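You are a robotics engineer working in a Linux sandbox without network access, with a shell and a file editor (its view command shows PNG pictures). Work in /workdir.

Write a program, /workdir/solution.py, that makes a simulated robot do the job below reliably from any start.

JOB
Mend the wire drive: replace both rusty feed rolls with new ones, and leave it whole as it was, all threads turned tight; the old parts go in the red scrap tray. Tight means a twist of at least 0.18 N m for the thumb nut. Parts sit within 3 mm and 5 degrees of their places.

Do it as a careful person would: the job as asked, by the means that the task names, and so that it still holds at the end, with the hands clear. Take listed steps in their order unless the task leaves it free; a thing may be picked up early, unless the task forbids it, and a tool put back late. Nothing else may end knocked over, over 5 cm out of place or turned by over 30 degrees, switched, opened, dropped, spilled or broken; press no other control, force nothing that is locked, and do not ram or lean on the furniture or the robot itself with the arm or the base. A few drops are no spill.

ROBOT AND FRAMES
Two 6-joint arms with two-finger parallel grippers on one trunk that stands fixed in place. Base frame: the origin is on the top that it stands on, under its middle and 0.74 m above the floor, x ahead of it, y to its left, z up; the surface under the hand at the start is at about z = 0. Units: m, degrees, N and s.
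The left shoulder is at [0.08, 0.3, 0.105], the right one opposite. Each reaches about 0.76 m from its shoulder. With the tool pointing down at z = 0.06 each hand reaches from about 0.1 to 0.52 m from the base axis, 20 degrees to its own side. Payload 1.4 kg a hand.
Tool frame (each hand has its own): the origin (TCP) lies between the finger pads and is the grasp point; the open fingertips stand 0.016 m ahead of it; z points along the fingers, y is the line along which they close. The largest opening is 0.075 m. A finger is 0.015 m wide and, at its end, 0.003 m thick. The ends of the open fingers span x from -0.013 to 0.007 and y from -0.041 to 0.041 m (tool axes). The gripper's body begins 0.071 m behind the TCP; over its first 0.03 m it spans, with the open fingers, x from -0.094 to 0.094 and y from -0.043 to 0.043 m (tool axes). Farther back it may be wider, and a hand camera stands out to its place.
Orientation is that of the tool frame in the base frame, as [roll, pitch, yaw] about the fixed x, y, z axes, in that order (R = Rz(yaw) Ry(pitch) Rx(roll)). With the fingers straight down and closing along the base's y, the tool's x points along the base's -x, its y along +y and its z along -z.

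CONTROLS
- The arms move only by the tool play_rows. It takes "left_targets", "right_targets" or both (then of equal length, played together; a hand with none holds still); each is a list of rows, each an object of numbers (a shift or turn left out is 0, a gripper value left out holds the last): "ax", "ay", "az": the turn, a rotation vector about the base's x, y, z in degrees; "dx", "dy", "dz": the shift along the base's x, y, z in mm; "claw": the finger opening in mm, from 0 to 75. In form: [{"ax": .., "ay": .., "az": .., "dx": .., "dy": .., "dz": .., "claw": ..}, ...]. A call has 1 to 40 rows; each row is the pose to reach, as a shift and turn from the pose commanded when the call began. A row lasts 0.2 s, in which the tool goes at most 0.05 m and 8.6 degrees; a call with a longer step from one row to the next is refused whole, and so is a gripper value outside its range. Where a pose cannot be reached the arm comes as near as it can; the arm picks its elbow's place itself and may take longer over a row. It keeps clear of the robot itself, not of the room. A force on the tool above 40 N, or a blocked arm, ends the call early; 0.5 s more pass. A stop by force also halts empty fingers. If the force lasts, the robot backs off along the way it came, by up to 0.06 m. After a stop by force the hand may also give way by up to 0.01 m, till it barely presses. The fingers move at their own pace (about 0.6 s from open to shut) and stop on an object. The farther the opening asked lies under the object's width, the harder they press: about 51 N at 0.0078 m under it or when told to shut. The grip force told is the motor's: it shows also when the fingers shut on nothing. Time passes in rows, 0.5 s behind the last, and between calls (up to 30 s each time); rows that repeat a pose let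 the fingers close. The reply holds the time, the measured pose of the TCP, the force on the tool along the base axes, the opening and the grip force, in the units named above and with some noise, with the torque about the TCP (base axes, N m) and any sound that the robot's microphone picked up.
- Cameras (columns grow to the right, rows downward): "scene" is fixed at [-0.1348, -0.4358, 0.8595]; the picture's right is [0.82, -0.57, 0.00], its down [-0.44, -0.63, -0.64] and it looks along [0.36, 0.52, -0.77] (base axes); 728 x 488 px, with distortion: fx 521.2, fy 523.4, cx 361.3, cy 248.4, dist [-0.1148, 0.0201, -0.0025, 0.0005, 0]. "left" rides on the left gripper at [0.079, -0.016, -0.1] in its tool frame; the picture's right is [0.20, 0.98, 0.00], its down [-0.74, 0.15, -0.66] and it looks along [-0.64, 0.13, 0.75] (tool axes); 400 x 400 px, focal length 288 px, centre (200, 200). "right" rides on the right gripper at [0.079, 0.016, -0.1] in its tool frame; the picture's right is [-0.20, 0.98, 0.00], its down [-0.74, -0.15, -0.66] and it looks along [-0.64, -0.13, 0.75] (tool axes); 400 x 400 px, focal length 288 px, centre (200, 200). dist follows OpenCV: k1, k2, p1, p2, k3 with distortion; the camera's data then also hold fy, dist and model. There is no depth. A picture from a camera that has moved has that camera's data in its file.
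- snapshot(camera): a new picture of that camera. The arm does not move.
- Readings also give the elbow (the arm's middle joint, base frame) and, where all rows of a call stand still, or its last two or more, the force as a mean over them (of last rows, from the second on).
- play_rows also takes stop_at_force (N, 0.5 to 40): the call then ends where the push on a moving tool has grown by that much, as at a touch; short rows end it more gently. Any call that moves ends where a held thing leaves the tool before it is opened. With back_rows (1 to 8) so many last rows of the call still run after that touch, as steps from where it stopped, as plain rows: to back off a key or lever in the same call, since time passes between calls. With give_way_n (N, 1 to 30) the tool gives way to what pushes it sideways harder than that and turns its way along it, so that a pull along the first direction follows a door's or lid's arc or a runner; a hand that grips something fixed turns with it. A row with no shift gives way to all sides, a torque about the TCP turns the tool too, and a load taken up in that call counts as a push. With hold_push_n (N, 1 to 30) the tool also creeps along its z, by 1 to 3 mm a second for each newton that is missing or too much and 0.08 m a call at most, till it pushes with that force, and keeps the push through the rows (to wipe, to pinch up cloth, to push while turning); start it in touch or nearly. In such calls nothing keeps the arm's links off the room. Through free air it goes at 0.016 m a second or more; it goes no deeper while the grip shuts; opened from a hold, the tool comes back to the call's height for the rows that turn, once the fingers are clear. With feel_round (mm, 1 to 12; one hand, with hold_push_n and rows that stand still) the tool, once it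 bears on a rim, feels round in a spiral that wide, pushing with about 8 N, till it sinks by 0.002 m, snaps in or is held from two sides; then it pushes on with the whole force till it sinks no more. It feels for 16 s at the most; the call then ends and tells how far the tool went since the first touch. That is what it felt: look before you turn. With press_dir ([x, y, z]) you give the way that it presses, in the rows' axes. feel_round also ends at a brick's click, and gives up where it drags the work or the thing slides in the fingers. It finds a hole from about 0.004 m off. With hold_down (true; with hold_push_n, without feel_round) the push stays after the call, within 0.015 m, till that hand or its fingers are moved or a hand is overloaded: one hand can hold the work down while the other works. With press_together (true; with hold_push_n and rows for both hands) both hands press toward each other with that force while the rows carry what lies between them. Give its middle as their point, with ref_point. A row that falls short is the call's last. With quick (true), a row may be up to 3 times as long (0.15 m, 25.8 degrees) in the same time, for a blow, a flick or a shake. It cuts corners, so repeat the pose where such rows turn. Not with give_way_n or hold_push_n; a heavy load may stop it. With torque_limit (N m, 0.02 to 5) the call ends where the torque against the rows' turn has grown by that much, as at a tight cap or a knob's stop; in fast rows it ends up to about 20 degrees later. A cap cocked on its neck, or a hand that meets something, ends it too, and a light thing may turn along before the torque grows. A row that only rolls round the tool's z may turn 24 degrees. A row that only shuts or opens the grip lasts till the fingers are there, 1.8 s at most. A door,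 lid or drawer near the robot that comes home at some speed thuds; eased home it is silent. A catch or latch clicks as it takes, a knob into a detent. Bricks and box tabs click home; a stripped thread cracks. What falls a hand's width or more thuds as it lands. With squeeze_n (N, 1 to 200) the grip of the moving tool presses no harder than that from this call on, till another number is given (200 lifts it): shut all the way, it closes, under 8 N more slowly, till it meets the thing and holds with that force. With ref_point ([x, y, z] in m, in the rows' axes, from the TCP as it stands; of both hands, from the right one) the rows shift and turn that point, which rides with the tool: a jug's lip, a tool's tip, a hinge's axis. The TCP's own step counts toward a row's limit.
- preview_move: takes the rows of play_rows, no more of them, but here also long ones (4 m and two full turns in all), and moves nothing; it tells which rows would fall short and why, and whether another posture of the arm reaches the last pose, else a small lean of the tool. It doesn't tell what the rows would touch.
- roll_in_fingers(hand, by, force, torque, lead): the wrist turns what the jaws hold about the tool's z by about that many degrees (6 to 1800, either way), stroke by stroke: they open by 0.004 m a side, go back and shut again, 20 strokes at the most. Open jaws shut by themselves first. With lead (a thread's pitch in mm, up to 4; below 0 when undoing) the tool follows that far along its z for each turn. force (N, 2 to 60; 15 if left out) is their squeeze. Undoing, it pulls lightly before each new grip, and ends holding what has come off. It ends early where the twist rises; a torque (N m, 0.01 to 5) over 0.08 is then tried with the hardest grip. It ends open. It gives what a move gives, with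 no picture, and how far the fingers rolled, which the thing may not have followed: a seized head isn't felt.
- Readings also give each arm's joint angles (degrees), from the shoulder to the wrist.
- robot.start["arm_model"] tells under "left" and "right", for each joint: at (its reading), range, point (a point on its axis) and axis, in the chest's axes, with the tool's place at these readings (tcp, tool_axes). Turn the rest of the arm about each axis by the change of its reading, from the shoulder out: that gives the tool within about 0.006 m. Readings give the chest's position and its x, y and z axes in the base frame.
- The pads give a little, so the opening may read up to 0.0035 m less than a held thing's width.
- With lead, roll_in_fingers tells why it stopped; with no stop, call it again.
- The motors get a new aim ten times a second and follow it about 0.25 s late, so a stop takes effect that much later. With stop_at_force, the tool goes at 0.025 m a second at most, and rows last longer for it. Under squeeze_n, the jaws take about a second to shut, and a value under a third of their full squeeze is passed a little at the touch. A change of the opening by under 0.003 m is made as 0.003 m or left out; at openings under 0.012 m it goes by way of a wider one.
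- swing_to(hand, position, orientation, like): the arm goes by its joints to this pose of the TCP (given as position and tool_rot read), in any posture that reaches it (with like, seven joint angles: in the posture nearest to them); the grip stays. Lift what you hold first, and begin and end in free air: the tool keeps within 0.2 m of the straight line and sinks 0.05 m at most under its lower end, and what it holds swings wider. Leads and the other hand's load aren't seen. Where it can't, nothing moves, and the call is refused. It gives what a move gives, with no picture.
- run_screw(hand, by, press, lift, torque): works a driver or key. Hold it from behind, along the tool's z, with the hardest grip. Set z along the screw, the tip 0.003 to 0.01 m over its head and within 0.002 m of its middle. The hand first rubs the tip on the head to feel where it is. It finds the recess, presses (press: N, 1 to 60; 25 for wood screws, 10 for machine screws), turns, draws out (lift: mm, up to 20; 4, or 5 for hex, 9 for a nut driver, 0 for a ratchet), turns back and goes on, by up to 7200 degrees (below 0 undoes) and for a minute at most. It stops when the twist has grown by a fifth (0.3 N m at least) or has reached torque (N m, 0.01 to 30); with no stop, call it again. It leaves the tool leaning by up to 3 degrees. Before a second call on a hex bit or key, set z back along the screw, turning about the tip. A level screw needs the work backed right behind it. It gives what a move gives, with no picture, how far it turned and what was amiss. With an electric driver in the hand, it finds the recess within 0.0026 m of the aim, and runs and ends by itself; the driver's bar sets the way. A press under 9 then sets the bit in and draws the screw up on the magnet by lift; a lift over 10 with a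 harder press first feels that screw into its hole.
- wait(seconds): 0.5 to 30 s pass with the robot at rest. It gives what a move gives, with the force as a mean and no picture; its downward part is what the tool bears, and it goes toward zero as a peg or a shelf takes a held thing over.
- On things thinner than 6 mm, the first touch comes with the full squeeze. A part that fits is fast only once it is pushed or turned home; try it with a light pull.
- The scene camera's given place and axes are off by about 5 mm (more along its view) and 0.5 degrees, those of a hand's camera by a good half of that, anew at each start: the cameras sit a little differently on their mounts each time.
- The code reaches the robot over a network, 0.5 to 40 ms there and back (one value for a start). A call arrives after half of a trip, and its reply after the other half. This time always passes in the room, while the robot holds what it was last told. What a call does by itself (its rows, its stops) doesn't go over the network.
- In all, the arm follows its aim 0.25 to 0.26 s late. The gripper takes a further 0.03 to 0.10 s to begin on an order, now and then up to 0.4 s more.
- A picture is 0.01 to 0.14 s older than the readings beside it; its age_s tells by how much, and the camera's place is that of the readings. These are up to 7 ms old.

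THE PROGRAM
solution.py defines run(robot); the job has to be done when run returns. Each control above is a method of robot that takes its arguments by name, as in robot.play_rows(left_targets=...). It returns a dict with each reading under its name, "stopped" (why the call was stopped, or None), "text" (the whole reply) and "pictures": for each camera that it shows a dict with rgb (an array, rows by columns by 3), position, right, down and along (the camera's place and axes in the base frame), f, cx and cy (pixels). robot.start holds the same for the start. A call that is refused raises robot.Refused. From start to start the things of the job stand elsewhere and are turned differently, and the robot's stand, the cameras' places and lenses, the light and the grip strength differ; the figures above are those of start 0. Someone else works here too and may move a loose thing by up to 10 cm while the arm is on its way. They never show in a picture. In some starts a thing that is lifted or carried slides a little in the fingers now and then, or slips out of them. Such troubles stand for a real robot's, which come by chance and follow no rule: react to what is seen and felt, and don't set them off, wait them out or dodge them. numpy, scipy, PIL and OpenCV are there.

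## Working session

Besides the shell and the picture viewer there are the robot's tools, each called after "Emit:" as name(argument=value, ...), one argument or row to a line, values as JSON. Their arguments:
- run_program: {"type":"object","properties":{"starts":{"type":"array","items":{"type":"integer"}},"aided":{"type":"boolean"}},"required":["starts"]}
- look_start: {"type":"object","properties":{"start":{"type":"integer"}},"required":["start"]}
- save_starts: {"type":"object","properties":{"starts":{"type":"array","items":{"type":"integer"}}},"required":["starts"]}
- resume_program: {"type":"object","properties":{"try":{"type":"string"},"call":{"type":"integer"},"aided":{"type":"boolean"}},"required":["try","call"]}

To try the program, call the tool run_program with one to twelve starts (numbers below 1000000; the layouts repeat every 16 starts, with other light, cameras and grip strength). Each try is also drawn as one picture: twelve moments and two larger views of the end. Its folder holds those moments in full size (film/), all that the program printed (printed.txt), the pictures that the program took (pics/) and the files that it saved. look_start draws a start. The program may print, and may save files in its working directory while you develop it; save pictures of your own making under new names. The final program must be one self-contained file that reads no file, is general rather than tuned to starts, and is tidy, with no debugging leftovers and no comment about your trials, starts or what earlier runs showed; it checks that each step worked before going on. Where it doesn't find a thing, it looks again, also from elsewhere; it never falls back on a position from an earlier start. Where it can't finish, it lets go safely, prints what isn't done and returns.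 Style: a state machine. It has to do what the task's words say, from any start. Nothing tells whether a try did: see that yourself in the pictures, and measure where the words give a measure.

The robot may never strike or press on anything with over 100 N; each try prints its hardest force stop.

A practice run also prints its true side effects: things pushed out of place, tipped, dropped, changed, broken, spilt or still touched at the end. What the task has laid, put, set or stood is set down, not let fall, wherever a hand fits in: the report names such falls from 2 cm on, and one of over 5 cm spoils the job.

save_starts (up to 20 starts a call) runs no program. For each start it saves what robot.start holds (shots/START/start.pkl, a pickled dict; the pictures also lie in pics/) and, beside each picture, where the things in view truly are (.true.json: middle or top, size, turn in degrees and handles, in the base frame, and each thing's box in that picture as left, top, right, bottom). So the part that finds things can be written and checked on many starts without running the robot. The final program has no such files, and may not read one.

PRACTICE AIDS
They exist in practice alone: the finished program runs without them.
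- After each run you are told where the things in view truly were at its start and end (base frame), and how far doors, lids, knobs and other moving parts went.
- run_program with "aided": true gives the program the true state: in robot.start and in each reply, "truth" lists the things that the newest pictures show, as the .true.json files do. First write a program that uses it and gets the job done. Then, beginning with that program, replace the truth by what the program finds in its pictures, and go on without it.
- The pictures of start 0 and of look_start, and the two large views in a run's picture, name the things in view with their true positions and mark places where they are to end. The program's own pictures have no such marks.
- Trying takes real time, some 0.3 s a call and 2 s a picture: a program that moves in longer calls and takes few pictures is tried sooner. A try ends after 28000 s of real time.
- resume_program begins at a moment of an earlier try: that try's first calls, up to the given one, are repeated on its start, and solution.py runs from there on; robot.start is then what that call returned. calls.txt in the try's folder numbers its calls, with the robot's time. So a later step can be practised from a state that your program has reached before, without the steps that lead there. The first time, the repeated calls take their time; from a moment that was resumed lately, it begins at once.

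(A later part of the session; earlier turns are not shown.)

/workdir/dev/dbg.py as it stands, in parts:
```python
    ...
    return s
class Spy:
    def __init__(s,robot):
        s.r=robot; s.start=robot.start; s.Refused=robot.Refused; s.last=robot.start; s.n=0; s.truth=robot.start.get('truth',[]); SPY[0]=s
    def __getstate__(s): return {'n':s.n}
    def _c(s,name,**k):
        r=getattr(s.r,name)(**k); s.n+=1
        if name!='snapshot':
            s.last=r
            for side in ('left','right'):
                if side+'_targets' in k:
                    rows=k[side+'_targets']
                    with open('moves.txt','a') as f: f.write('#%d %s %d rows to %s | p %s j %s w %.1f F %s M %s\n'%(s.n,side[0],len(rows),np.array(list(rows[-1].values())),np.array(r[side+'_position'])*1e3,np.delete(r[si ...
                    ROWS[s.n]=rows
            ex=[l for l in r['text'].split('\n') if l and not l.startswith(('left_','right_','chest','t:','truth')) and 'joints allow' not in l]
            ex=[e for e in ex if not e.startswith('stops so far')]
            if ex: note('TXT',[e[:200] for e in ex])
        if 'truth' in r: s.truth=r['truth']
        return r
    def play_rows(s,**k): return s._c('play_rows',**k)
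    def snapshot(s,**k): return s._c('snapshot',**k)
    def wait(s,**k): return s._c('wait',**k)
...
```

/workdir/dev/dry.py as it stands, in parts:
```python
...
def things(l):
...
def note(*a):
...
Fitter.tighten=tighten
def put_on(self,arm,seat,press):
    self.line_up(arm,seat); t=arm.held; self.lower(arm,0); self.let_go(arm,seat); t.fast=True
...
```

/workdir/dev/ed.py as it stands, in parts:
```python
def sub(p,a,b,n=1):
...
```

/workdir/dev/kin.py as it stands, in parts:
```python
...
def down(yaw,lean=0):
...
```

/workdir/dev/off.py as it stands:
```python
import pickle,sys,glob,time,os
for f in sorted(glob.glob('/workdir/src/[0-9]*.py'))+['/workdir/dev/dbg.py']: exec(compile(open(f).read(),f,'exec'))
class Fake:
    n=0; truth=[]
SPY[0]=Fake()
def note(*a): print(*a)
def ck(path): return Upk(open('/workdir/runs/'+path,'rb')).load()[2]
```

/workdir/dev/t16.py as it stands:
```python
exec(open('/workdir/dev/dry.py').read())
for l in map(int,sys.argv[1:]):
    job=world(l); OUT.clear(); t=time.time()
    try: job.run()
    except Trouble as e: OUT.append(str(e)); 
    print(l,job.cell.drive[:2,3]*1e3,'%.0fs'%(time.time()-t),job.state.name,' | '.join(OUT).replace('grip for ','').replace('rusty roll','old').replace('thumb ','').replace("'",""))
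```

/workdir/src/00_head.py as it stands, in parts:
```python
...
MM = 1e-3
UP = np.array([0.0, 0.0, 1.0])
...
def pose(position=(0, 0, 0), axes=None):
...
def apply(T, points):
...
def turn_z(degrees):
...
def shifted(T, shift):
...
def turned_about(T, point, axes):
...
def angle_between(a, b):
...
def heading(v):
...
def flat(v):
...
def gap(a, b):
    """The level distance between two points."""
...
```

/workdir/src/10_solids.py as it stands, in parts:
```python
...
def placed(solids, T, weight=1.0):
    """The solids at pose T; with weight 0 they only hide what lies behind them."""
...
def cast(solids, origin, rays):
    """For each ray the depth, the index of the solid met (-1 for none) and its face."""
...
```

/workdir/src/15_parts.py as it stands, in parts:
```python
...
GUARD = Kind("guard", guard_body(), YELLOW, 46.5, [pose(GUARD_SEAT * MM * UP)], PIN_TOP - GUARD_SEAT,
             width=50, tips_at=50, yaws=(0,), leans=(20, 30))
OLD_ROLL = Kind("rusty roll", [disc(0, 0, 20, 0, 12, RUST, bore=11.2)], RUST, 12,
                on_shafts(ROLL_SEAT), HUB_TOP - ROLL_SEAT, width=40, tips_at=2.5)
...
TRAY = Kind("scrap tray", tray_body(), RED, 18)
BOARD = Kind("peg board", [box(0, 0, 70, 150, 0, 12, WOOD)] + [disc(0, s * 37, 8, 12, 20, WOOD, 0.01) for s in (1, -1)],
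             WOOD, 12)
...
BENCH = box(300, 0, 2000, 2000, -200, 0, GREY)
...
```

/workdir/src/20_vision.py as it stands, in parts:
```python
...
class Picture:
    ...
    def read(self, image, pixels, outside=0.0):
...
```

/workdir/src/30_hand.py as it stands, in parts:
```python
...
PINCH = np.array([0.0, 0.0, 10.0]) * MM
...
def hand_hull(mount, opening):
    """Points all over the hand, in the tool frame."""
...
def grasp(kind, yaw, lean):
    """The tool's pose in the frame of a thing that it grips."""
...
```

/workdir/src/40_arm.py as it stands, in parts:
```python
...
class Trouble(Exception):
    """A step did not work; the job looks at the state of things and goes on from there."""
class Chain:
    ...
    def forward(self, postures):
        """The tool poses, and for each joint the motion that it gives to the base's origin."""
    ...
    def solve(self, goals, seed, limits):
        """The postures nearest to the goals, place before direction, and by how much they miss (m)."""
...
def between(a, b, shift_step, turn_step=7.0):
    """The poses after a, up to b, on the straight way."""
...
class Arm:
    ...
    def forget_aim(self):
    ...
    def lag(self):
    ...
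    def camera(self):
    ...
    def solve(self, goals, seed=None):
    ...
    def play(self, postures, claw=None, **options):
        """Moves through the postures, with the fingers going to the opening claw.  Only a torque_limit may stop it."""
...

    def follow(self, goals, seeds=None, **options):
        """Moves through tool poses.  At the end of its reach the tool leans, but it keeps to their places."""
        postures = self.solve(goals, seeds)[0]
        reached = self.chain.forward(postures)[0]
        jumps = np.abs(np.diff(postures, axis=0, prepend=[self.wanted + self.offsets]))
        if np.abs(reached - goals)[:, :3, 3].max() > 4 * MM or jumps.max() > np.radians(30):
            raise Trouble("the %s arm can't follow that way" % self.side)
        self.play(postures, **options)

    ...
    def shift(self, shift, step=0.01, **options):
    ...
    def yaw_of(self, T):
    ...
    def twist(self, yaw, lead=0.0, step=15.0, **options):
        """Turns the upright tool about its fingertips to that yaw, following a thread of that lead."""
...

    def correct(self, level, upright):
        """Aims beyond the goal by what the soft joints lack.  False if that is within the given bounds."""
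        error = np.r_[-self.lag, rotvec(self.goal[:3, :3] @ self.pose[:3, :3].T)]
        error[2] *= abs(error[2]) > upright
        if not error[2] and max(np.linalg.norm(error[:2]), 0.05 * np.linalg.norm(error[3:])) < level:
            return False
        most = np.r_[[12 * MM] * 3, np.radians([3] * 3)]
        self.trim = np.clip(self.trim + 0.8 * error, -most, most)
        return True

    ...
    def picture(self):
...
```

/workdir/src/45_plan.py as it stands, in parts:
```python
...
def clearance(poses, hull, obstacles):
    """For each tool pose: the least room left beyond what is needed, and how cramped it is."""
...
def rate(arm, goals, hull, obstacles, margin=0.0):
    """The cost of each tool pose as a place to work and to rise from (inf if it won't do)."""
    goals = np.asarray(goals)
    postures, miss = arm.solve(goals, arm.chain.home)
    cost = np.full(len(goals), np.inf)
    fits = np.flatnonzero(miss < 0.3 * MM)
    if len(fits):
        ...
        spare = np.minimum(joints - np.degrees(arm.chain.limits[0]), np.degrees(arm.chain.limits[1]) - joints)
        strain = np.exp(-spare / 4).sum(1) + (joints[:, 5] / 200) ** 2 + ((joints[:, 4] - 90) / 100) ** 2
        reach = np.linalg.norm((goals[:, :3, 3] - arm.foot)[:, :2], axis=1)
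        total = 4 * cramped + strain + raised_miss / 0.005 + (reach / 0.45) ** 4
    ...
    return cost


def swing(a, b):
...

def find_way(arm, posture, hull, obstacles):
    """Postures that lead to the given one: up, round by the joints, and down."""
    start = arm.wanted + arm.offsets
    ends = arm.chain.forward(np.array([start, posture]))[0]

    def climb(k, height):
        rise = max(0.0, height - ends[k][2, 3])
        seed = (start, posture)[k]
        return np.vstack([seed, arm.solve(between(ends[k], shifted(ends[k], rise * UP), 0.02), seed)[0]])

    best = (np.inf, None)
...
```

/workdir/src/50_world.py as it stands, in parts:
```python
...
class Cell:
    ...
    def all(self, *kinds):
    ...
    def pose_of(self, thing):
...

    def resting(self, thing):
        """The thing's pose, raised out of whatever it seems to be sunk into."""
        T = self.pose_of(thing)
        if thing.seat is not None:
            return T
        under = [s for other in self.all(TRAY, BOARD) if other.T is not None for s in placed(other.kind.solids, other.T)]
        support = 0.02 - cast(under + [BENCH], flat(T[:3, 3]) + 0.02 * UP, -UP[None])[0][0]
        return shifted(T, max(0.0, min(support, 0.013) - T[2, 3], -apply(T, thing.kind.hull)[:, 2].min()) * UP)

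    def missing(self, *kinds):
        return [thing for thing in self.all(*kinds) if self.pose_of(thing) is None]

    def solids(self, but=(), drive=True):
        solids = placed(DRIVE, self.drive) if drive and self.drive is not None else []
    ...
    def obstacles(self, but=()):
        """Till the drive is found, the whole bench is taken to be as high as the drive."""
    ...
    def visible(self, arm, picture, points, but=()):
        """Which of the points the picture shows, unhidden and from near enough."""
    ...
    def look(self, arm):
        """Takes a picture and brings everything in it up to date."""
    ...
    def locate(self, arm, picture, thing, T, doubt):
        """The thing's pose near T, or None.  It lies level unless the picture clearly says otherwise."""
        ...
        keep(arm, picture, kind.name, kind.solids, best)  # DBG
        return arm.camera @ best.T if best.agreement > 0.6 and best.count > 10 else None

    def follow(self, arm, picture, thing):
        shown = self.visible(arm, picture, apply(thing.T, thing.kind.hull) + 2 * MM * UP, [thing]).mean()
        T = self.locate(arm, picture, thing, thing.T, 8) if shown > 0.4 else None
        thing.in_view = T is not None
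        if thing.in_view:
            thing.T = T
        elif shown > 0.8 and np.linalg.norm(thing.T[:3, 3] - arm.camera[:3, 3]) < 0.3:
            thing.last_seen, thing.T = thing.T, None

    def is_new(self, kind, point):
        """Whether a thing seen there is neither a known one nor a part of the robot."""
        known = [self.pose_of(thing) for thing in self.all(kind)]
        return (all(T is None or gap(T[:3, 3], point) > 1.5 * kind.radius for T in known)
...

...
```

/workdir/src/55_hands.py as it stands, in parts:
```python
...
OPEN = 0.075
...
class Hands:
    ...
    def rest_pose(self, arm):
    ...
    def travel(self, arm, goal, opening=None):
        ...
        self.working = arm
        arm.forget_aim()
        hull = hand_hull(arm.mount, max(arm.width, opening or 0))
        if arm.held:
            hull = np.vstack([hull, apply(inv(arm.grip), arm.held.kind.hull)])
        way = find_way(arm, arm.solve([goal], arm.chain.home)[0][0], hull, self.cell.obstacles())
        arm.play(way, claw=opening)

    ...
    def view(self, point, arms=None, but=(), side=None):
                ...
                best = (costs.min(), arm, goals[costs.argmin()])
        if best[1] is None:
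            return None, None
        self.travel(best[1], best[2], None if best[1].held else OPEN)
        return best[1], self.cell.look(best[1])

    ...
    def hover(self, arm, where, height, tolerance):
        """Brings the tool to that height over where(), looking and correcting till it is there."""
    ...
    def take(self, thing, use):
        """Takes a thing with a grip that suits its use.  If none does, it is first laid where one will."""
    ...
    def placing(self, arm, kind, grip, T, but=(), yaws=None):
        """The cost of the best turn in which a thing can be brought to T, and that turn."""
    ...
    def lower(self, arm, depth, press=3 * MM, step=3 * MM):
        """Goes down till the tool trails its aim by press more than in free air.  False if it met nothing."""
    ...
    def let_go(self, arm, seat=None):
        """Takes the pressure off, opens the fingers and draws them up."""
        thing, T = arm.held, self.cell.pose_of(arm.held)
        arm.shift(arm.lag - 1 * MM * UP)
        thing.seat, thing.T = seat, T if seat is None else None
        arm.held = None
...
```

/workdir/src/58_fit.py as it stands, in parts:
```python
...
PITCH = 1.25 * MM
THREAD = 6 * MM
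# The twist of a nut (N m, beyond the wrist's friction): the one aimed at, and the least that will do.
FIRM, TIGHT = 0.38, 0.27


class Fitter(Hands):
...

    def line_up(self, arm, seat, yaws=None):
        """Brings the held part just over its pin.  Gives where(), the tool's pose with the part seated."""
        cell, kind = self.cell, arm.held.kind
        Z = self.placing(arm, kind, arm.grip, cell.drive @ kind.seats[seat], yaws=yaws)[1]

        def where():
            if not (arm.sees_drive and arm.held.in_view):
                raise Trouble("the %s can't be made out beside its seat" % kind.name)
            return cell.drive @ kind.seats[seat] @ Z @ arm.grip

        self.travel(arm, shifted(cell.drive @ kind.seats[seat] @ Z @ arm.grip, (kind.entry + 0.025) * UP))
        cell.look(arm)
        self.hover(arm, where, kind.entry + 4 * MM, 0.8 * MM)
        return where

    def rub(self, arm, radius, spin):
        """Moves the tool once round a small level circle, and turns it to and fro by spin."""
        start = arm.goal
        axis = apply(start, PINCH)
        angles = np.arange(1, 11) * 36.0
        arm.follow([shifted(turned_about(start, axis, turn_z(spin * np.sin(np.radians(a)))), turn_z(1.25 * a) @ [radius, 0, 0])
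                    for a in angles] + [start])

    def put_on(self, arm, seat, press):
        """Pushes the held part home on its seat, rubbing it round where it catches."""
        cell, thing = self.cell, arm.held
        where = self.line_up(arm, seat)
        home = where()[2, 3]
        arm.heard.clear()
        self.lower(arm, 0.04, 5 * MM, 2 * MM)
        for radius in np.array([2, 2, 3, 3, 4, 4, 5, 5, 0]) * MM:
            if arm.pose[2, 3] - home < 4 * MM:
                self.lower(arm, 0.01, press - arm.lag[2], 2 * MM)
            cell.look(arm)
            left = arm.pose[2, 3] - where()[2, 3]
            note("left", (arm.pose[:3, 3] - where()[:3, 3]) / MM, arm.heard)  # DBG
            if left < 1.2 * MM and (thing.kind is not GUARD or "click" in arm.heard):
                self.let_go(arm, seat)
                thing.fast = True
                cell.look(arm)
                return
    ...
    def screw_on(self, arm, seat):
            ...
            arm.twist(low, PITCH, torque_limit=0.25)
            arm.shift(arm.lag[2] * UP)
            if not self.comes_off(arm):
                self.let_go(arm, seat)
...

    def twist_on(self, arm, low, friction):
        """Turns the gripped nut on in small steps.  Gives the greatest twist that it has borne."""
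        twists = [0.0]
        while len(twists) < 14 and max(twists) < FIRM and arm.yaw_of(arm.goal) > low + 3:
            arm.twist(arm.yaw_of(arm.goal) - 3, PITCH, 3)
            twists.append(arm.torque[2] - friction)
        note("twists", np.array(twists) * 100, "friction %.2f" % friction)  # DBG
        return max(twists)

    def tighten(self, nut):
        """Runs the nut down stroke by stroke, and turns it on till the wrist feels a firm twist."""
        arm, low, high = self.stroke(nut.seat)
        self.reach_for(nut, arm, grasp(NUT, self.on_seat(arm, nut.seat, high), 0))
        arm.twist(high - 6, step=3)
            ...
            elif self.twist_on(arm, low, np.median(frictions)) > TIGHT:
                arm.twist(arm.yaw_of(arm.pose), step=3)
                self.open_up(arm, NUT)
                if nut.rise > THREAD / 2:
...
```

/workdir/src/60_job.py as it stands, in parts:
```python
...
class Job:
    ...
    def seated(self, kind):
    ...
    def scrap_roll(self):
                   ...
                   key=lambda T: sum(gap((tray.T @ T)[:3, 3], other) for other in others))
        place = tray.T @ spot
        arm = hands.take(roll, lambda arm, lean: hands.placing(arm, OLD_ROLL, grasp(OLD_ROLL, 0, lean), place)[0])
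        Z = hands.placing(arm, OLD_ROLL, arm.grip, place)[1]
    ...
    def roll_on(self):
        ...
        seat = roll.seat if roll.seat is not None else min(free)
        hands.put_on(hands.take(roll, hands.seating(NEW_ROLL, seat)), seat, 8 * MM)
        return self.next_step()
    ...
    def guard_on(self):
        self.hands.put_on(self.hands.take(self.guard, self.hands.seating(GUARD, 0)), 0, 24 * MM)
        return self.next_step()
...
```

Emit:
run_program(
  starts=[16,17,18,21,23,27],
  aided=true,
)

```text
start 16: the program ran to its end; ended at 1331 s after 1064 calls; force stops 0; side effects: none; picture: runs/023_start16/film.png
truly, at the start (base frame, m): new feed roll middle [0.147, -0.223, 0.006], turned -41.0 degrees; new feed roll middle [0.163, -0.049, 0.006], turned 6.0 degrees; roll guard middle [0.238, 0.0, 0.111], turned -90.0 degrees; scrap top [0.32, 0.3, 0.004], turned -90.0 degrees; red scrap tray middle [0.32, 0.3, 0.015], turned -90.0 degrees; peg board middle [0.25, -0.27, 0.01], turned -90.0 degrees; leaflet middle [0.625, 0.11, 0.133], turned -100.0 degrees
truly, at the end (base frame, m): roll guard middle [0.238, 0.0, 0.112], turned -90.0 degrees; rusty feed roll middle [0.319, 0.271, 0.01], turned -10.0 degrees; rusty feed roll middle [0.319, 0.33, 0.01], turned 50.0 degrees; scrap top [0.32, 0.3, 0.004], turned -90.0 degrees; red scrap tray middle [0.32, 0.3, 0.015], turned -90.0 degrees; peg board middle [0.25, -0.27, 0.01], turned -90.0 degrees
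GUARD_ON: the guard can't be made out beside its seat
GUARD_ON: the guard can't be made out beside its seat
GUARD_ON: the guard can't be made out beside its seat
GUARD_ON: the guard can't be made out beside its seat
GUARD_ON: the guard can't be made out beside its seat
GUARD_ON: the guard can't be made out beside its seat
GUARD_ON: the guard can't be made out beside its seat
GUARD_ON: the guard can't be made out beside its seat
not done

start 17: the program ran to its end; ended at 799 s after 551 calls; force stops 0; side effects: none; picture: runs/023_start17/film.png
truly, at the start (base frame, m): new feed roll middle [0.433, -0.29, 0.006], turned 124.0 degrees; new feed roll middle [0.286, -0.463, 0.006], turned -33.0 degrees; roll guard middle [0.288, -0.05, 0.111], turned -90.0 degrees; rusty feed roll middle [0.304, -0.017, 0.096], turned -90.0 degrees; rusty feed roll middle [0.304, -0.083, 0.096], turned -90.0 degrees; scrap top [0.37, 0.25, 0.004], turned -90.0 degrees; red scrap tray middle [0.37, 0.25, 0.015], turned -90.0 degrees; peg board middle [0.3, -0.32, 0.01], turned -90.0 degrees; leaflet middle [0.67, -0.036, 0.133], turned -96.0 degrees
truly, at the end (base frame, m): new feed roll middle [0.433, -0.29, 0.006], turned 124.0 degrees; new feed roll middle [0.286, -0.463, 0.006], turned -33.0 degrees; thumb nut middle [0.133, -0.088, 0.009], turned -168.0 degrees; roll guard middle [0.167, -0.489, 0.033], turned -80.0 degrees; rusty feed roll middle [0.37, 0.279, 0.01], turned -70.0 degrees; rusty feed roll middle [0.189, -0.309, 0.006], turned -61.0 degrees; scrap top [0.37, 0.25, 0.004], turned -90.0 degrees; peg board middle [0.3, -0.32, 0.01], turned -90.0 degrees; red scrap tray middle [0.37, 0.25, 0.015], turned -90.0 degrees
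SCRAP_ROLL: there is no free spot for the rusty roll
SCRAP_ROLL: no free way for the right hand
SCRAP_ROLL: there is no free spot for the rusty roll
SCRAP_ROLL: there is no free spot for the rusty roll
SCRAP_ROLL: no free way for the right hand
SCRAP_ROLL: there is no free spot for the rusty roll
SCRAP_ROLL: no free way for the right hand
SCRAP_ROLL: there is no free spot for the rusty roll
not done

start 18: the program ran to its end; ended at 693 s after 476 calls; force stops 0; side effects: none; picture: runs/023_start18/film.png
truly, at the start (base frame, m): new feed roll middle [0.278, -0.081, 0.013], turned -5.0 degrees; new feed roll middle [0.101, 0.072, 0.006], turned 56.0 degrees; roll guard middle [0.188, 0.05, 0.111], turned -90.0 degrees; rusty feed roll middle [0.204, 0.083, 0.096], turned -90.0 degrees; rusty feed roll middle [0.204, 0.017, 0.096], turned -90.0 degrees; scrap top [0.27, 0.35, 0.004], turned -90.0 degrees; red scrap tray middle [0.27, 0.35, 0.015], turned -90.0 degrees; peg board middle [0.278, -0.174, 0.01], turned -67.0 degrees; leaflet middle [0.554, 0.157, 0.133], turned -88.0 degrees
truly, at the end (base frame, m): new feed roll middle [0.278, -0.081, 0.013], turned -5.0 degrees; new feed roll middle [0.101, 0.072, 0.006], turned 56.0 degrees; thumb nut middle [0.176, 0.245, 0.009], turned -95.0 degrees; thumb nut middle [0.157, 0.385, 0.009], turned -170.0 degrees; roll guard middle [0.214, 0.529, 0.033], turned 1.0 degrees; rusty feed roll middle [0.274, 0.225, 0.006], turned 105.0 degrees; rusty feed roll middle [0.204, 0.017, 0.096], turned -90.0 degrees; scrap top [0.27, 0.35, 0.004], turned -90.0 degrees; red scrap tray middle [0.27, 0.35, 0.015], turned -90.0 degrees; peg board middle [0.278, -0.174, 0.01], turned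 -67.0 degrees
SCRAP_ROLL: there is no free spot for the rusty roll
SCRAP_ROLL: there is no free spot for the rusty roll
SCRAP_ROLL: there is no free spot for the rusty roll
SCRAP_ROLL: there is no free spot for the rusty roll
SCRAP_ROLL: there is no free spot for the rusty roll
SCRAP_ROLL: there is no free spot for the rusty roll
SCRAP_ROLL: there is no free spot for the rusty roll
SCRAP_ROLL: there is no free spot for the rusty roll
not done

start 21: the program ran to its end; ended at 1475 s after 1091 calls; force stops 0; side effects: none; picture: runs/023_start21/film.png
truly, at the start (base frame, m): new feed roll middle [0.274, -0.376, 0.006], turned -124.0 degrees; new feed roll middle [0.457, -0.363, 0.014], turned -132.0 degrees; roll guard middle [0.288, -0.1, 0.111], turned -90.0 degrees; scrap top [0.37, 0.2, 0.004], turned -90.0 degrees; peg board middle [0.409, -0.344, 0.01], turned -83.0 degrees; red scrap tray middle [0.37, 0.2, 0.015], turned -90.0 degrees; leaflet middle [0.609, 0.008, 0.133], turned -72.0 degrees
truly, at the end (base frame, m): roll guard middle [0.288, -0.1, 0.111], turned -90.0 degrees; rusty feed roll middle [0.37, 0.231, 0.01], turned -91.0 degrees; rusty feed roll middle [0.365, 0.171, 0.01], turned -70.0 degrees; scrap top [0.37, 0.2, 0.004], turned -90.0 degrees; peg board middle [0.409, -0.344, 0.01], turned -83.0 degrees; red scrap tray middle [0.37, 0.2, 0.015], turned -90.0 degrees
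ROLL_ON: the new roll is not where it was
GUARD_ON: the guard can't be made out beside its seat
GUARD_ON: the guard can't be made out beside its seat
GUARD_ON: the guard can't be made out beside its seat
GUARD_ON: the guard can't be made out beside its seat
GUARD_ON: the guard can't be made out beside its seat
GUARD_ON: the guard can't be made out beside its seat
GUARD_ON: the guard can't be made out beside its seat
GUARD_ON: the guard can't be made out beside its seat
not done

start 23: the program ran to its end; ended at 1321 s after 1078 calls; force stops 1, the hardest at 40 N; side effects: none; picture: runs/023_start23/film.png
truly, at the start (base frame, m): new feed roll middle [0.236, -0.023, 0.006], turned 72.0 degrees; new feed roll middle [0.114, -0.113, 0.006], turned 166.0 degrees; roll guard middle [0.288, 0.1, 0.111], turned -90.0 degrees; scrap top [0.37, 0.4, 0.004], turned -90.0 degrees; red scrap tray middle [0.37, 0.4, 0.015], turned -90.0 degrees; peg board middle [0.3, -0.17, 0.01], turned -90.0 degrees; leaflet middle [0.622, 0.18, 0.133], turned -76.0 degrees
truly, at the end (base frame, m): roll guard middle [0.288, 0.1, 0.112], turned -90.0 degrees; rusty feed roll middle [0.369, 0.428, 0.01], turned 39.0 degrees; rusty feed roll middle [0.369, 0.37, 0.01], turned 31.0 degrees; scrap top [0.37, 0.4, 0.004], turned -90.0 degrees; red scrap tray middle [0.37, 0.4, 0.015], turned -90.0 degrees; peg board middle [0.3, -0.17, 0.01], turned -90.0 degrees
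GUARD_ON: the guard can't be made out beside its seat
RECOVER: stopped in row 1 (left hand): the force on the tool passed its limit at 40 N (the readings are from after the stop); the commanded pose is now the measured one
GUARD_ON: the guard can't be made out beside its seat
GUARD_ON: the guard can't be made out beside its seat
GUARD_ON: the guard can't be made out beside its seat
GUARD_ON: the guard can't be made out beside its seat
GUARD_ON: the guard can't be made out beside its seat
GUARD_ON: the guard can't be made out beside its seat
GUARD_ON: the guard can't be made out beside its seat
not done

start 27: the program ran to its end; ended at 1276 s after 1014 calls; force stops 0; side effects: none; picture: runs/023_start27/film.png
truly, at the start (base frame, m): new feed roll middle [0.114, -0.105, 0.006], turned 7.0 degrees; new feed roll middle [0.336, 0.03, 0.006], turned -165.0 degrees; roll guard middle [0.188, 0.1, 0.111], turned -90.0 degrees; scrap top [0.27, 0.4, 0.004], turned -90.0 degrees; red scrap tray middle [0.27, 0.4, 0.015], turned -90.0 degrees; peg board middle [0.2, -0.17, 0.01], turned -90.0 degrees; leaflet middle [0.54, 0.025, 0.133], turned -82.0 degrees
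truly, at the end (base frame, m): roll guard middle [0.188, 0.1, 0.111], turned -90.0 degrees; rusty feed roll middle [0.27, 0.428, 0.01], turned 70.0 degrees; rusty feed roll middle [0.269, 0.369, 0.01], turned 31.0 degrees; scrap top [0.27, 0.4, 0.004], turned -90.0 degrees; red scrap tray middle [0.27, 0.4, 0.015], turned -90.0 degrees; peg board middle [0.2, -0.17, 0.01], turned -90.0 degrees
ROLL_ON: the new roll can't be made out
GUARD_ON: the guard can't be made out beside its seat
GUARD_ON: the guard can't be made out beside its seat
GUARD_ON: the guard can't be made out beside its seat
GUARD_ON: the guard can't be made out beside its seat
GUARD_ON: the guard can't be made out beside its seat
GUARD_ON: the guard can't be made out beside its seat
GUARD_ON: the guard can't be made out beside its seat
GUARD_ON: the guard can't be made out beside its seat
not done
```

```bash
cd /workdir; awk '/STATE GUARD_ON/{c++} c==1' runs/023_start16/notes.txt | grep -v locate | cut -c1-150 | head -48; echo; grep -h "twists\|left \[" runs/023_start{16,21,23,27}/notes.txt | cut -c1-140 | awk '!/click/ || k++<3'; grep -h "grip for rusty" runs/023_start1[78]/notes.txt | head -12
```

```text
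#621 STATE GUARD_ON t=922 cpu=93
#621 grip for guard 1.1399716736881158 ('left', 20, 0)
#628 hover error [ 0.1 -0.7 -0. ] 0.14509282844159124
#629 down lag [ 0.1 -0.3  0.5]
#632 lifted lag [-1.  -1.1 -5.8] 0.0493
#633 grip 0.82 267 [ 0.9  0.4 -0.5  0.4  0.2  0.2]
#635 grip 0.83 252 [ 0.2  0.1 -0.1  0.1  0.1 -0.1]
#635 drive 0.77 200 jump [ 2.1 -1.1  0.2  0.2  0.4  0.2]
#642 grip 0.83 268 [-0.  -0.1 -0.  -0.1 -0.1 -0. ]
#642 drive 0.69 95 jump [ 0.1 -0.1  0.3 -0.  -0.   0.1]
#642 hover error [-1.2  0.   2.8] 0.35924278940407767
#649 grip 0.83 266 [ 0. -0.  0. -0.  0. -0.]
#649 drive 0.76 117 jump [-0.5  0.3  0.  -0.  -0.1 -0. ]
#649 hover error [-0.3 -0.9 -1. ] 0.15802390399476385
#652 grip 0.83 267 [-0. -0.  0. -0. -0.  0.]
#652 drive 0.76 115 jump [ 0.   0.1  0.2 -0.   0.   0. ]
#652 hover error [-0.2 -0.1 -1. ] 0.06302473680028459
#653 lower z 171.1 lag [0.2 0.8 0.9] F [-0.8, 1.2, -1.1]
#654 lower z 168.8 lag [-0.5 -0.2  0.6] F [0.8, -0.8, 0.4]
#655 lower z 167.2 lag [-0.7 -0.5  1. ] F [2.5, -6.0, 4.3]
#656 lower z 164.9 lag [-0.7  0.3  0.7] F [-1.5, 3.0, -3.6]
#657 lower z 164.3 lag [-0.4  0.3  2.1] F [0.4, -0.9, 0.6]
#658 lower z 162.3 lag [-0.3  0.2  2.1] F [-0.3, 0.1, 0.3]
#659 lower z 159.8 lag [0.  0.4 1.6] F [-0.2, -2.8, 2.7]
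#660 lower z 156.6 lag [-0.3  0.3  0.4] F [0.9, -1.7, 0.5]
#661 lower z 154.4 lag [-0.4  0.1  0.2] F [0.0, -1.7, 0.6]
#662 lower z 153.1 lag [-0.9 -0.   0.9] F [0.4, -2.5, 1.2]
#663 lower z 150.7 lag [-0.8  0.1  0.5] F [3.1, -6.4, 3.7]
#664 lower z 147.9 lag [ 0.2  0.3 -0.3] F [0.7, -3.1, 1.7]
#665 lower z 146.4 lag [0.2 0.7 0.2] F [0.7, -2.0, 0.7]
#666 lower z 145.9 lag [-0.   0.9  1.8] F [1.5, -4.6, 3.9]
#667 lower z 145.3 lag [-0.4  0.9  3.1] F [0.4, -0.1, 0.4]
#668 lower z 145.5 lag [-1.5  0.2  5.3] F [3.5, -5.5, 5.9]
#669 lower z 145.1 lag [-0.6  0.8  6.9] F [0.6, -1.7, 4.3]
#670 lower z 144.8 lag [-1.   0.6  8.6] F [-0.6, 0.7, 3.9]
#671 lower z 145.2 lag [-1.8  0.3 11. ] F [4.2, -8.1, 8.6]
#672 lower z 144.7 lag [-0.7  1.  12.6] F [0.6, -3.5, 8.6]
#673 lower z 144.6 lag [-0.7  0.9 14.5] F [1.1, -2.8, 9.6]
#674 lower z 144.5 lag [-1.5  0.8 16.3] F [1.4, -4.2, 12.6]
#675 lower z 144.9 lag [-1.   1.6 18.7] F [1.2, -5.3, 12.7]
#676 lower z 144.9 lag [-1.4  1.6 20.7] F [0.1, -3.3, 12.1]
#677 lower z 145.1 lag [-1.5  1.7 22.9] F [0.3, -3.5, 14.3]
#678 lower z 145.1 lag [-1.6  1.9 24.9] F [-0.4, -3.9, 13.4]
#679 lower z 145.2 lag [-1.7  2.  27. ] F [0.4, -3.8, 16.1]
#680 grip 0.83 266 [ 0.   0.1 -0.   0.   0.1  0. ]
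#680 drive 0.52 30 jump [ 0. -0. -0.  0. -0. -0.]
#680 TROUBLE GUARD_ON the guard can't be made out beside its seat
#680 STATE RECOVER t=981 cpu=99

#329 left [ 0.3  0.6 -1.1] set()
#378 left [ 1.1  1.  -0.5] set()
#498 twists [ 0. 10. 22. 33. 30. 33. 35. 48.] friction 0.09
#618 twists [ 0.   1.5 36.5 33.5 37.5 28.5 48.5] friction 0.11
#383 left [-0.  -0.9  9.9] set()
#393 left [ 0.5  0.5 -0.7] set()
#457 left [ 1.5  1.6 -0.9] set()
#559 twists [ 0.  1. 18. 27. 30. 36. 40.] friction 0.12
#650 twists [ 0.   2.5 22.5 35.5 35.5 49.5] friction 0.11
#354 left [ 0.5 -0.9 -1.5] set()
#411 left [ 0.3  0.6 -0.4] set()
#503 twists [ 0.   4.5 12.5 13.5 19.5 25.5 33.5 17.5 42.5] friction 0.11
#603 twists [ 0. -1. 12. 24. 19. 15. 20. 26. 37. 46.] friction 0.14
#823 left [-0.2  0.8 22.7] set()
#828 left [-0.4  0.6 22.6] set()
#832 left [ 0.8  0.2 22.7] set()
#1047 left [ 0.5  0.9 23. ] set()
#315 left [ 0.5 -0.7 -0.7] set()
#369 left [ 0.1 -0.8 -0.3] set()
#457 twists [ 0. 24. 38.] friction 0.10
#554 twists [ 0.  4. 31. 22. 27. 23.  5.  7.  9. 12. 23. 31. 39.] friction 0.10
#373 grip for rusty roll 5.027138954434834 ('left', 10, 280)
#397 grip for rusty roll inf None
#397 grip for rusty roll 1.080660827171037 ('right', 10, 80)
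#426 grip for rusty roll inf None
#426 grip for rusty roll 2.2238425556953687 ('right', 10, 240)
#429 grip for rusty roll inf None
#429 grip for rusty roll 2.2689716939889526 ('right', 10, 350)
#457 grip for rusty roll inf None
#457 grip for rusty roll 2.2517958856514357 ('right', 10, 350)
#486 grip for rusty roll inf None
#486 grip for rusty roll 2.1884271348400532 ('right', 10, 240)
#489 grip for rusty roll inf None
```

```bash
cd /workdir && for s in 16 21 23 27; do echo == $s; grep "TXT" runs/023_start$s/notes.txt | cut -c1-130 | head -8; done; awk '/STATE GUARD_ON/{c++} c==1' runs/023_start21/notes.txt | grep "lower" | cut -c1-90 | tail -16; awk '/STATE RECOVER/{c++} c==1' runs/023_start23/notes.txt | cut -c1-120 | head -12;  grep "^#8[0-2][0-9] " runs/023_start23/notes.txt | grep -v locate | cut -c1-120 | head -30
```

```text
== 16
#36 TXT ['heard: pop']
#491 TXT ['stopped in row 6 (left hand): the torque grew by the amount asked; the commanded pose is now the measured one']
#612 TXT ['stopped in row 11 (right hand): the torque grew by the amount asked; the commanded pose is now the measured one']
== 21
#86 TXT ['heard: pop']
#553 TXT ['stopped in row 7 (right hand): the torque grew by the amount asked; the commanded pose is now the measured one']
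#645 TXT ['stopped in row 6 (right hand): the torque grew by the amount asked; the commanded pose is now the measured one']
#698 TXT ['heard: snap']
#721 TXT ['heard: pop']
#759 TXT ['heard: snap']
#773 TXT ['heard: pop']
#816 TXT ['heard: snap']
== 23
#39 TXT ['heard: pop']
#495 TXT ['stopped in row 7 (left hand): the torque grew by the amount asked; the commanded pose is now the measured one']
#594 TXT ['stopped in row 6 (left hand): the torque grew by the amount asked; the commanded pose is now the measured one']
#675 TXT ['heard: snap']
#676 TXT ['stopped in row 1 (left hand): the force on the tool passed its limit at 40 N (the readings are from after the stop); th
#689 TXT ['heard: pop']
#787 TXT ['heard: snap']
#803 TXT ['heard: pop']
== 27
#34 TXT ['heard: pop']
#375 TXT ["left hand out of reach, approached as far as the arm can: row 11 (row 11: the arm would meet the robot's body; short by
#455 TXT ['stopped in row 7 (left hand): the torque grew by the amount asked; the commanded pose is now the measured one']
#542 TXT ['stopped in row 7 (left hand): the torque grew by the amount asked; the commanded pose is now the measured one']
#611 TXT ['heard: snap']
#628 TXT ['heard: pop']
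#666 TXT ['heard: snap']
#683 TXT ['heard: pop']
#687 lower z 146.4 lag [ 0.  -0.1  0.7] F [0.9, 1.2, 0.4]
#688 lower z 145.2 lag [ 0.1 -0.4  1.5] F [-0.8, 0.8, -0.7]
#689 lower z 144.8 lag [ 0.  -0.6  3.1] F [1.4, 1.0, 2.6]
#690 lower z 144.8 lag [-0.1 -0.8  5.1] F [0.8, 2.3, 3.8]
#691 lower z 144.9 lag [-0.3 -1.   7.2] F [0.6, 1.8, 4.6]
#692 lower z 144.6 lag [-0.4 -0.6  8.9] F [-1.8, -2.6, 2.3]
#693 lower z 144.6 lag [-0.5 -0.4 10.9] F [-1.0, -0.7, 4.6]
#694 lower z 144.5 lag [-0.6 -0.3 12.8] F [0.0, 0.6, 6.9]
#695 lower z 144.6 lag [-0.4 -0.6 14.8] F [0.5, 2.1, 10.3]
#696 lower z 144.1 lag [-0.4 -0.4 16.3] F [1.7, 0.8, 11.9]
#697 lower z 143.9 lag [-0.6 -0.5 18.1] F [1.5, 2.2, 12.6]
#698 lower z 142.8 lag [-0.5 -0.3 19.1] F [0.6, 1.3, 12.2]
#699 lower z 142.6 lag [-0.4 -0.4 20.9] F [0.9, 2.6, 13.6]
#700 lower z 142.6 lag [-0.3 -0.3 22.9] F [-0.1, 2.7, 15.5]
#701 lower z 142.5 lag [-0.3 -0.4 24.7] F [0.3, 3.0, 16.1]
#702 lower z 142.3 lag [-0.2 -0.5 26.5] F [-0.4, 1.9, 17.0]
#672 STATE RECOVER t=949 cpu=93
#674 pull from z 146.5 rose 0.5 lag [ 0.3 -0.1 -8.6] 0.0492
#675 TXT ['heard: snap']
#676 TXT ['stopped in row 1 (left hand): the force on the tool passed its limit at 40 N (the readings are from after the
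#676 TROUBLE RECOVER stopped in row 1 (left hand): the force on the tool passed its limit at 40 N (the readings are from
#803 TXT ['heard: pop']
#803 lifted lag [-1.1 -0.4 -2.3] 0.0492
#804 grip 0.81 273 [ 0.7 -0.2 -0.5  0.8 -0.9  0.2]
#804 drive 0.76 171 jump [ 0.7 -0.  -0.1  0.   0.2  0.1]
#806 grip 0.82 276 [-0.  -0.1  0.  -0.1  0.  -0. ]
#806 drive 0.77 175 jump [-0.   0.3 -0.1 -0.1 -0.   0. ]
#809 grip 0.82 280 [-0.   0.1 -0.   0.1 -0.1  0. ]
#809 drive 0.69 85 jump [ 0.5 -0.8  0.5  0.1  0.1  0.2]
#809 hover error [0.  0.8 1.2] 0.0408623759252768
#813 grip 0.82 280 [ 0.  0. -0.  0.  0.  0.]
#813 drive 0.72 99 jump [-0.5  0.4  0.  -0.1 -0.1 -0. ]
#813 hover error [-0.8 -0.4  0.5] 0.14767361341062726
#816 grip 0.82 280 [ 0.  0. -0.  0.  0.  0.]
#816 drive 0.72 100 jump [-0.3  0.5  0.1 -0.1 -0.1 -0.1]
#816 hover error [-0.5 -0.3  0.2] 0.1920196011788941
#817 lower z 170.8 lag [-0.3  0.4  1.1] F [3.9, -3.0, 2.5]
#818 lower z 168.6 lag [-0.1 -0.1  0.9] F [1.1, -1.6, 1.0]
#819 lower z 167.5 lag [ 0.2 -0.1  1.8] F [2.3, -1.8, 1.2]
#820 lower z 167.1 lag [-0.2  0.   3.5] F [1.3, -1.1, 2.2]
#821 lower z 167.0 lag [-0.1  0.1  5.4] F [1.7, 0.1, 3.6]
#822 lower z 166.5 lag [-0.3  0.3  6.9] F [-3.1, 3.1, -0.8]
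#823 grip 0.82 280 [-0.  0. -0.  0.  0.  0.]
#823 drive 0.60 59 jump [ 0.2 -0.1  0.1  0.   0.1  0. ]
#823 left [-0.2  0.8 22.7] set()
#826 lower z 165.8 lag [-0.7  0.3  9.4] F [-0.2, 0.7, 4.3]
#827 lower z 166.0 lag [-0.8 -0.1 11.6] F [-2.0, 3.2, 5.8]
#828 grip 0.82 280 [ 0.  0. -0. -0.  0. -0.]
#828 drive 0.61 58 jump [-0.4  0.2 -0.1 -0.  -0.1 -0.1]
#828 left [-0.4  0.6 22.6] set()
```

```bash
cd /workdir && grep -n "TROUBLE\|STATE" runs/023_start17/notes.txt | tail -26 | head -12; cat > dev/t18.py <<'EOF'
exec(open('/workdir/dev/off.py').read())
job=ck(sys.argv[1]); cell=job.cell
print('tray',job.tray.T[:3,3]*1e3,angle_between(job.tray.T[:3,2],UP))
for t in cell.things: print(t.kind.name,t.seat,None if t.T is None else t.T[:3,3]*1e3)
for a in cell.arms: print(a.side,a.pose[:3,3]*1e3,np.degrees(a.joints),a.foot*1e3,a.width)
EOF
python3 dev/t18.py 023_start17/ck_426.pkl; grep "^#42[6-9]" runs/023_start17/notes.txt | cut -c1-150
```

```text
167:#409 STATE RECOVER t=622 cpu=48
170:#412 STATE PUT_ASIDE t=627 cpu=49
184:#426 STATE SCRAP_ROLL t=645 cpu=54
187:#426 TROUBLE SCRAP_ROLL no free way for the right hand
188:#426 STATE RECOVER t=645 cpu=55
192:#429 STATE SCRAP_ROLL t=649 cpu=56
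205:#440 TROUBLE SCRAP_ROLL there is no free spot for the rusty roll
206:#440 STATE RECOVER t=663 cpu=61
212:#443 STATE PUT_ASIDE t=668 cpu=63
227:#457 STATE SCRAP_ROLL t=684 cpu=67
241:#469 TROUBLE SCRAP_ROLL there is no free spot for the rusty roll
242:#469 STATE RECOVER t=697 cpu=71
tray [374.2 258.6  -6.7] 2.8979692889107507
guard None [ 180.6 -476.7    0. ]
thumb nut None [ 182.2 -200.1   -1.8]
thumb nut None [141.6 -80.7  -0. ]
rusty roll None [372.8 289.5   0.9]
rusty roll None [ 198.4 -300.5   -1.6]
new roll None [ 305.5 -448.9   -5.1]
new roll None [ 446.8 -286.3   -6.7]
scrap tray None [374.2 258.6  -6.7]
peg board None [ 314.5 -312.9   -5.8]
left [267.  499.8 220.6] [-43.8  -3.8  85.5  77.   88.7   2.1] [ 66.1 303.5   0. ] 0.0545
right [ 197.6 -302.6   40.1] [  2.8 -30.1 144.8  62.7  82.5 -63.6] [  65.8 -294.5    0. ] 0.0544
#426 locate rusty roll 0.65 64 at [ 198.4 -300.5    4.4] tilt 0 err [ 9.4  8.5 -1.6] t0
#426 STATE SCRAP_ROLL t=645 cpu=54
#426 grip for rusty roll inf None
#426 grip for rusty roll 2.2238425556953687 ('right', 10, 240)
#426 TROUBLE SCRAP_ROLL no free way for the right hand
#426 STATE RECOVER t=645 cpu=55
#429 locate rusty roll 0.62 54 at [ 197.9 -301.9    5.1] tilt 0 err [ 8.9  7.1 -0.9] t0
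#429 locate new roll 0.82 48 at [ 447.6 -279.9   -0. ] tilt 0 err [14.6 10.1 -6. ] t0
#429 locate peg board 0.82 63 at [ 313.8 -308.     3.5] tilt 1 err [13.8 12.  -6.5] t0
#429 STATE SCRAP_ROLL t=649 cpu=56
#429 grip for rusty roll inf None
#429 grip for rusty roll 2.2689716939889526 ('right', 10, 350)
```

```bash
cd /workdir && cat > /tmp/e.py <<'EOF'
exec(open('/workdir/dev/ed.py').read())
A='src/40_arm.py'; H='src/55_hands.py'; W='src/50_world.py'; F='src/58_fit.py'; J='src/60_job.py'; P='src/45_plan.py'
between(F,'    def line_up','    # Nuts','''    def line_up(self, arm, seat, yaws=None):
        """Brings the held part just over its pin.  Gives where(), the tool's pose with the part seated."""
        cell, kind = self.cell, arm.held.kind
        Z = self.placing(arm, kind, arm.grip, cell.drive @ kind.seats[seat], yaws=yaws)[1]

        def where():
            return cell.drive @ kind.seats[seat] @ Z @ arm.grip

        self.travel(arm, shifted(where(), (kind.entry + 0.025) * UP))
        cell.look(arm)
        if not (arm.sees_drive and arm.held.in_view):
            raise Trouble("the %s can't be made out beside its seat" % kind.name)
        self.hover(arm, where, kind.entry + 4 * MM, 0.8 * MM)
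        return where

    def rub(self, arm, radius, spin):
        """Moves the tool round a small level circle, and turns it to and fro by spin."""
        start = arm.goal
        axis = apply(start, PINCH)
        arm.follow([shifted(turned_about(start, axis, turn_z(spin * np.sin(np.radians(a)))), turn_z(1.25 * a) @ [radius, 0, 0])
                    for a in range(30, 361, 30)] + [start])

    def slide_on(self, arm, where):
        """Lowers the held part down its pin to within a little of its seat, rubbing it round where it catches."""
        kind = arm.held.kind
        near = 4 * MM if kind is GUARD else 1.2 * MM
        self.lower(arm, 0.04, 5 * MM, 2 * MM)
        for radius in np.array([2, 3, 3, 4, 4, 5, 6]) * MM:
            note("left", (arm.pose[:3, 3] - where()[:3, 3]) / MM)  # DBG
            if arm.pose[2, 3] - where()[2, 3] < near:
                return
            begun = arm.pose[2, 3] - where()[2, 3] < kind.entry - 4 * MM
            arm.shift((arm.lag[2] - (11 if begun else 6) * MM) * UP)
            self.rub(arm, radius, 1.5 if kind is GUARD else 8)
            if arm.lag[2] < (9 if begun else 4.5) * MM:
                arm.relax()
                self.lower(arm, 0.04, 5 * MM, 2 * MM)
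            self.cell.look(arm)
        raise Trouble("the %s does not go down on its seat" % kind.name)

    def snap_home(self, arm):
        """Presses ever harder till the latch is heard to take."""
        arm.heard.clear()
        while not arm.heard & {"snap", "click"}:
            if arm.lag[2] > HARDEST:
                raise Trouble("the guard does not click home")
            arm.shift(-2.5 * MM * UP)
        note("snapped at lag", arm.lag / MM, arm.reply[arm.side + "_contact_force"])  # DBG

    def put_on(self, arm, seat):
        """Puts the held roll or guard on its seat."""
        thing = arm.held
        self.slide_on(arm, self.line_up(arm, seat))
        if thing.kind is GUARD:
            self.snap_home(arm)
        self.let_go(arm, seat)
        thing.fast = True
        self.cell.look(arm)

''')
sub(F,'''THREAD = 6 * MM
''','''THREAD = 6 * MM
# How far the tool may be sent beyond what it presses on: with these soft arms, some 30 N.
HARDEST = 42 * MM
''')
sub(F,'FIRM, TIGHT = 0.38, 0.27','FIRM, TIGHT = 0.36, 0.27')
between(F,'    def twist_on','    def tighten','''    def twist_on(self, arm, low, friction):
        """Turns the gripped nut on in small steps.  Gives the greatest twist felt at two steps running."""
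        twists, borne = [0.0], 0.0
        nut_truth(arm)  # DBG
        while len(twists) < 24 and borne < FIRM and arm.yaw_of(arm.goal) > low + 3:
            arm.twist(arm.yaw_of(arm.goal) - 3, PITCH, 3)
            twists.append(arm.torque[2] - friction)
            borne = max(borne, min(twists[-2:]))
        note("twists", (np.array(twists) * 100).astype(int), "friction %.2f" % friction)  # DBG
        nut_truth(arm)  # DBG
        return borne

''')
sub(F,"                arm.twist(arm.yaw_of(arm.pose), step=3)\n","                arm.relax()\n")
sub(F,"            arm.shift(arm.lag[2] * UP)\n            if not self.comes_off","            arm.relax()\n            if not self.comes_off")
sub(A,'''    def correct(self, level''','''    def relax(self):
        """Takes the aim back to where the tool is, so that it no longer presses."""
        self.play([self.posture])

    def correct(self, level''')
sub(H,"        arm.shift(arm.lag - 1 * MM * UP)\n","        arm.relax()\n")
sub(H,'''        arm.forget_aim()
        if thing:
            T, arm.held = cell.pose_of(thing), None
''','''        T, arm.held = thing and cell.pose_of(thing), None
        arm.relax()
        if thing:
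''')
sub(H,'''        way = find_way(arm, arm.solve([goal], arm.chain.home)[0][0], hull, self.cell.obstacles())
''','''        way = find_way(arm, arm.solve([goal], arm.chain.home)[0][0], hull, self.cell.obstacles())
''')
sub(J,"seat, 8 * MM)","seat)"); sub(J,", 0, 24 * MM)",", 0)")
sub(J,"place = tray.T @ spot\n","place = cell.resting(tray) @ spot\n")
between(W,'    def resting','    def missing','''    def resting(self, thing):
        """The thing's pose, raised out of whatever it seems to be sunk into."""
        T = self.pose_of(thing)
        if thing.seat is not None:
            return T
        if thing.kind.radius > 0.03:
            T = pose(T[:3, 3], turn_z(heading(T[:3, 0])))
        under = [s for other in self.all(TRAY, BOARD) if other is not thing and other.T is not None
                 for s in placed(other.kind.solids, other.T)]
        support = 0.02 - cast(under + [BENCH], flat(T[:3, 3]) + 0.02 * UP, -UP[None])[0][0]
        return shifted(T, max(0.0, min(support, 0.013) - T[2, 3], -apply(T, thing.kind.hull)[:, 2].min()) * UP)

''')
sub(W,"best.agreement > 0.6 and best.count > 10","best.agreement > (0.6 if thing.T is None else 0.55) and best.count > 10")
between(W,'    def follow','    def is_new','''    def follow(self, arm, picture, thing):
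        """Measures a loose thing anew.  It counts as missing if its place is in plain view and bare."""
        points = apply(thing.T, thing.kind.hull)
        shown = self.visible(arm, picture, points + 2 * MM * UP, [thing]).mean()
        T = self.locate(arm, picture, thing, thing.T, 8) if shown > 0.4 else None
        thing.in_view = T is not None
        if thing.in_view:
            thing.T = T
        elif shown > 0.8 and np.linalg.norm(thing.T[:3, 3] - arm.camera[:3, 3]) < 0.3:
            thing.last_seen, thing.T = thing.T, None

''')
sub(P,'''        strain = np.exp(-spare / 4).sum(1) + (joints[:, 5] / 200) ** 2 + ((joints[:, 4] - 90) / 100) ** 2
''','''        strain = (np.exp(-spare / 4).sum(1) + (np.maximum(joints[:, 2] - 90, 0) / 55) ** 4
                  + ((joints[:, 4] - 90) / 100) ** 2 + (joints[:, 5] / 200) ** 2)
''')
sub('dev/dry.py','def put_on(self,arm,seat,press)','def put_on(self,arm,seat)')
sub('dev/dbg.py','class Spy:','''def nut_truth(arm):
    if SPY[0].truth:
        arm.picture(); note('nut truth',[(t['centre'][2],t['yaw']) for t in SPY[0].truth if t['name']=='thumb nut' and gap(t['centre'],arm.pose[:3,3])<0.03],'yaw %.0f'%arm.yaw_of(arm.pose))
class Spy:''')
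EOF
python3 /tmp/e.py; cat > dev/t19.py <<'EOF'
exec(open('/workdir/dev/off.py').read())
job=ck('023_start17/ck_426.pkl'); cell=job.cell; arm=cell.arms[1]; roll=cell.things[4]
goal=shifted(roll.T@grasp(OLD_ROLL,240,10),0.04*UP); post=arm.solve([goal],arm.chain.home)[0][0]; print(np.degrees(post),np.degrees(arm.posture))
hull=hand_hull(arm.mount,OPEN)
for i,s in enumerate(cell.obstacles()):
    r=clearance(arm.chain.forward(swing(arm.posture,post))[0],hull,[s])[0]
    if r.min()<0.01: print(i,s.frame[:3,3],s.size,r*1e3)
EOF
python3 dev/t19.py
```

```text
[ -6.8 -31.5 141.7  62.8  96.9  45. ] [  3.2 -30.  145.1  61.4  81.8 -63.9]
51 [ 0.1 -0.3  0.2] [0.1 0.  0.2] [  7.5   8.9  11.6   3.6  -5.8 -14.9 -27.9 -41.1 -54.2 -49.8 -50.2 -52.3 -39.8 -26.7 -13.6  -0.6  12.3  25.1  24.1  20.4]
```

```bash
cd /workdir && cat > /tmp/e.py <<'EOF'
exec(open('/workdir/dev/ed.py').read())
A='src/40_arm.py'; H='src/55_hands.py'; W='src/50_world.py'; F='src/58_fit.py'; J='src/60_job.py'; P='src/45_plan.py'
sub(P,'''def find_way(arm, posture, hull, obstacles):
    """Postures that lead to the given one: up, round by the joints, and down."""
    start = arm.wanted + arm.offsets
    ends = arm.chain.forward(np.array([start, posture]))[0]
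''','''def find_way(arm, start, end, hull, obstacles):
    """Postures that lead from start to end: up, round by the joints, and down.  None if there is no room."""
    ends = arm.chain.forward(np.array([start, end]))[0]
''')
sub(P,"seed = (start, posture)[k]","seed = (start, end)[k]")
sub(P,'''    if best[1] is None:
        raise Trouble("no free way for the %s hand" % arm.side)
    return best[1]''','''    return best[1]''')
sub(H,'''        way = find_way(arm, arm.solve([goal], arm.chain.home)[0][0], hull, self.cell.obstacles())
        arm.play(way, claw=opening)
''','''        end, aside = arm.solve([goal, self.rest_pose(arm)], arm.chain.home)[0]
        for stops in ([arm.posture, end], [arm.posture, aside, end]):
            legs = [find_way(arm, a, b, hull, self.cell.obstacles()) for a, b in zip(stops, stops[1:])]
            if all(leg is not None for leg in legs):
                return arm.play(np.vstack(legs), claw=opening)
        raise Trouble("there is no free way for the %s hand" % arm.side)
''')
EOF
python3 /tmp/e.py; dev/mk.sh; python3 dev/t16.py 2 | cut -c1-200; cat > dev/sum.sh <<'EOF'
#!/bin/bash
# sum.sh NNN : key lines of each run
for d in /workdir/runs/$1_start*; do echo "== ${d##*/}"; grep -h "TROUBLE\|twists\|nut truth\|snapped\|TXT\| left \[" $d/notes.txt | grep -v "heard: pop\|heard: snap\|torque grew" | sed 's/nut truth //; s/  */ /g' | cut -c1-${2:-130} | tr '\n' ';' | cut -c1-${3:-1500}; echo; done
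EOF
chmod +x dev/sum.sh
```

```text
done: both rolls are replaced, both nuts tight, the guard clicked home, the old rolls in the tray
2 [188.  50.] 17s DONE guard 1.7 (left, 20, 0) | park guard [240. 540.   0.] 88.1 2.4 | stroke left -100 100 | park nut [400. 460.   0.] 60.2 4.4 | stroke left -100 100 | park nut [240. 220.   0.] 11.
```

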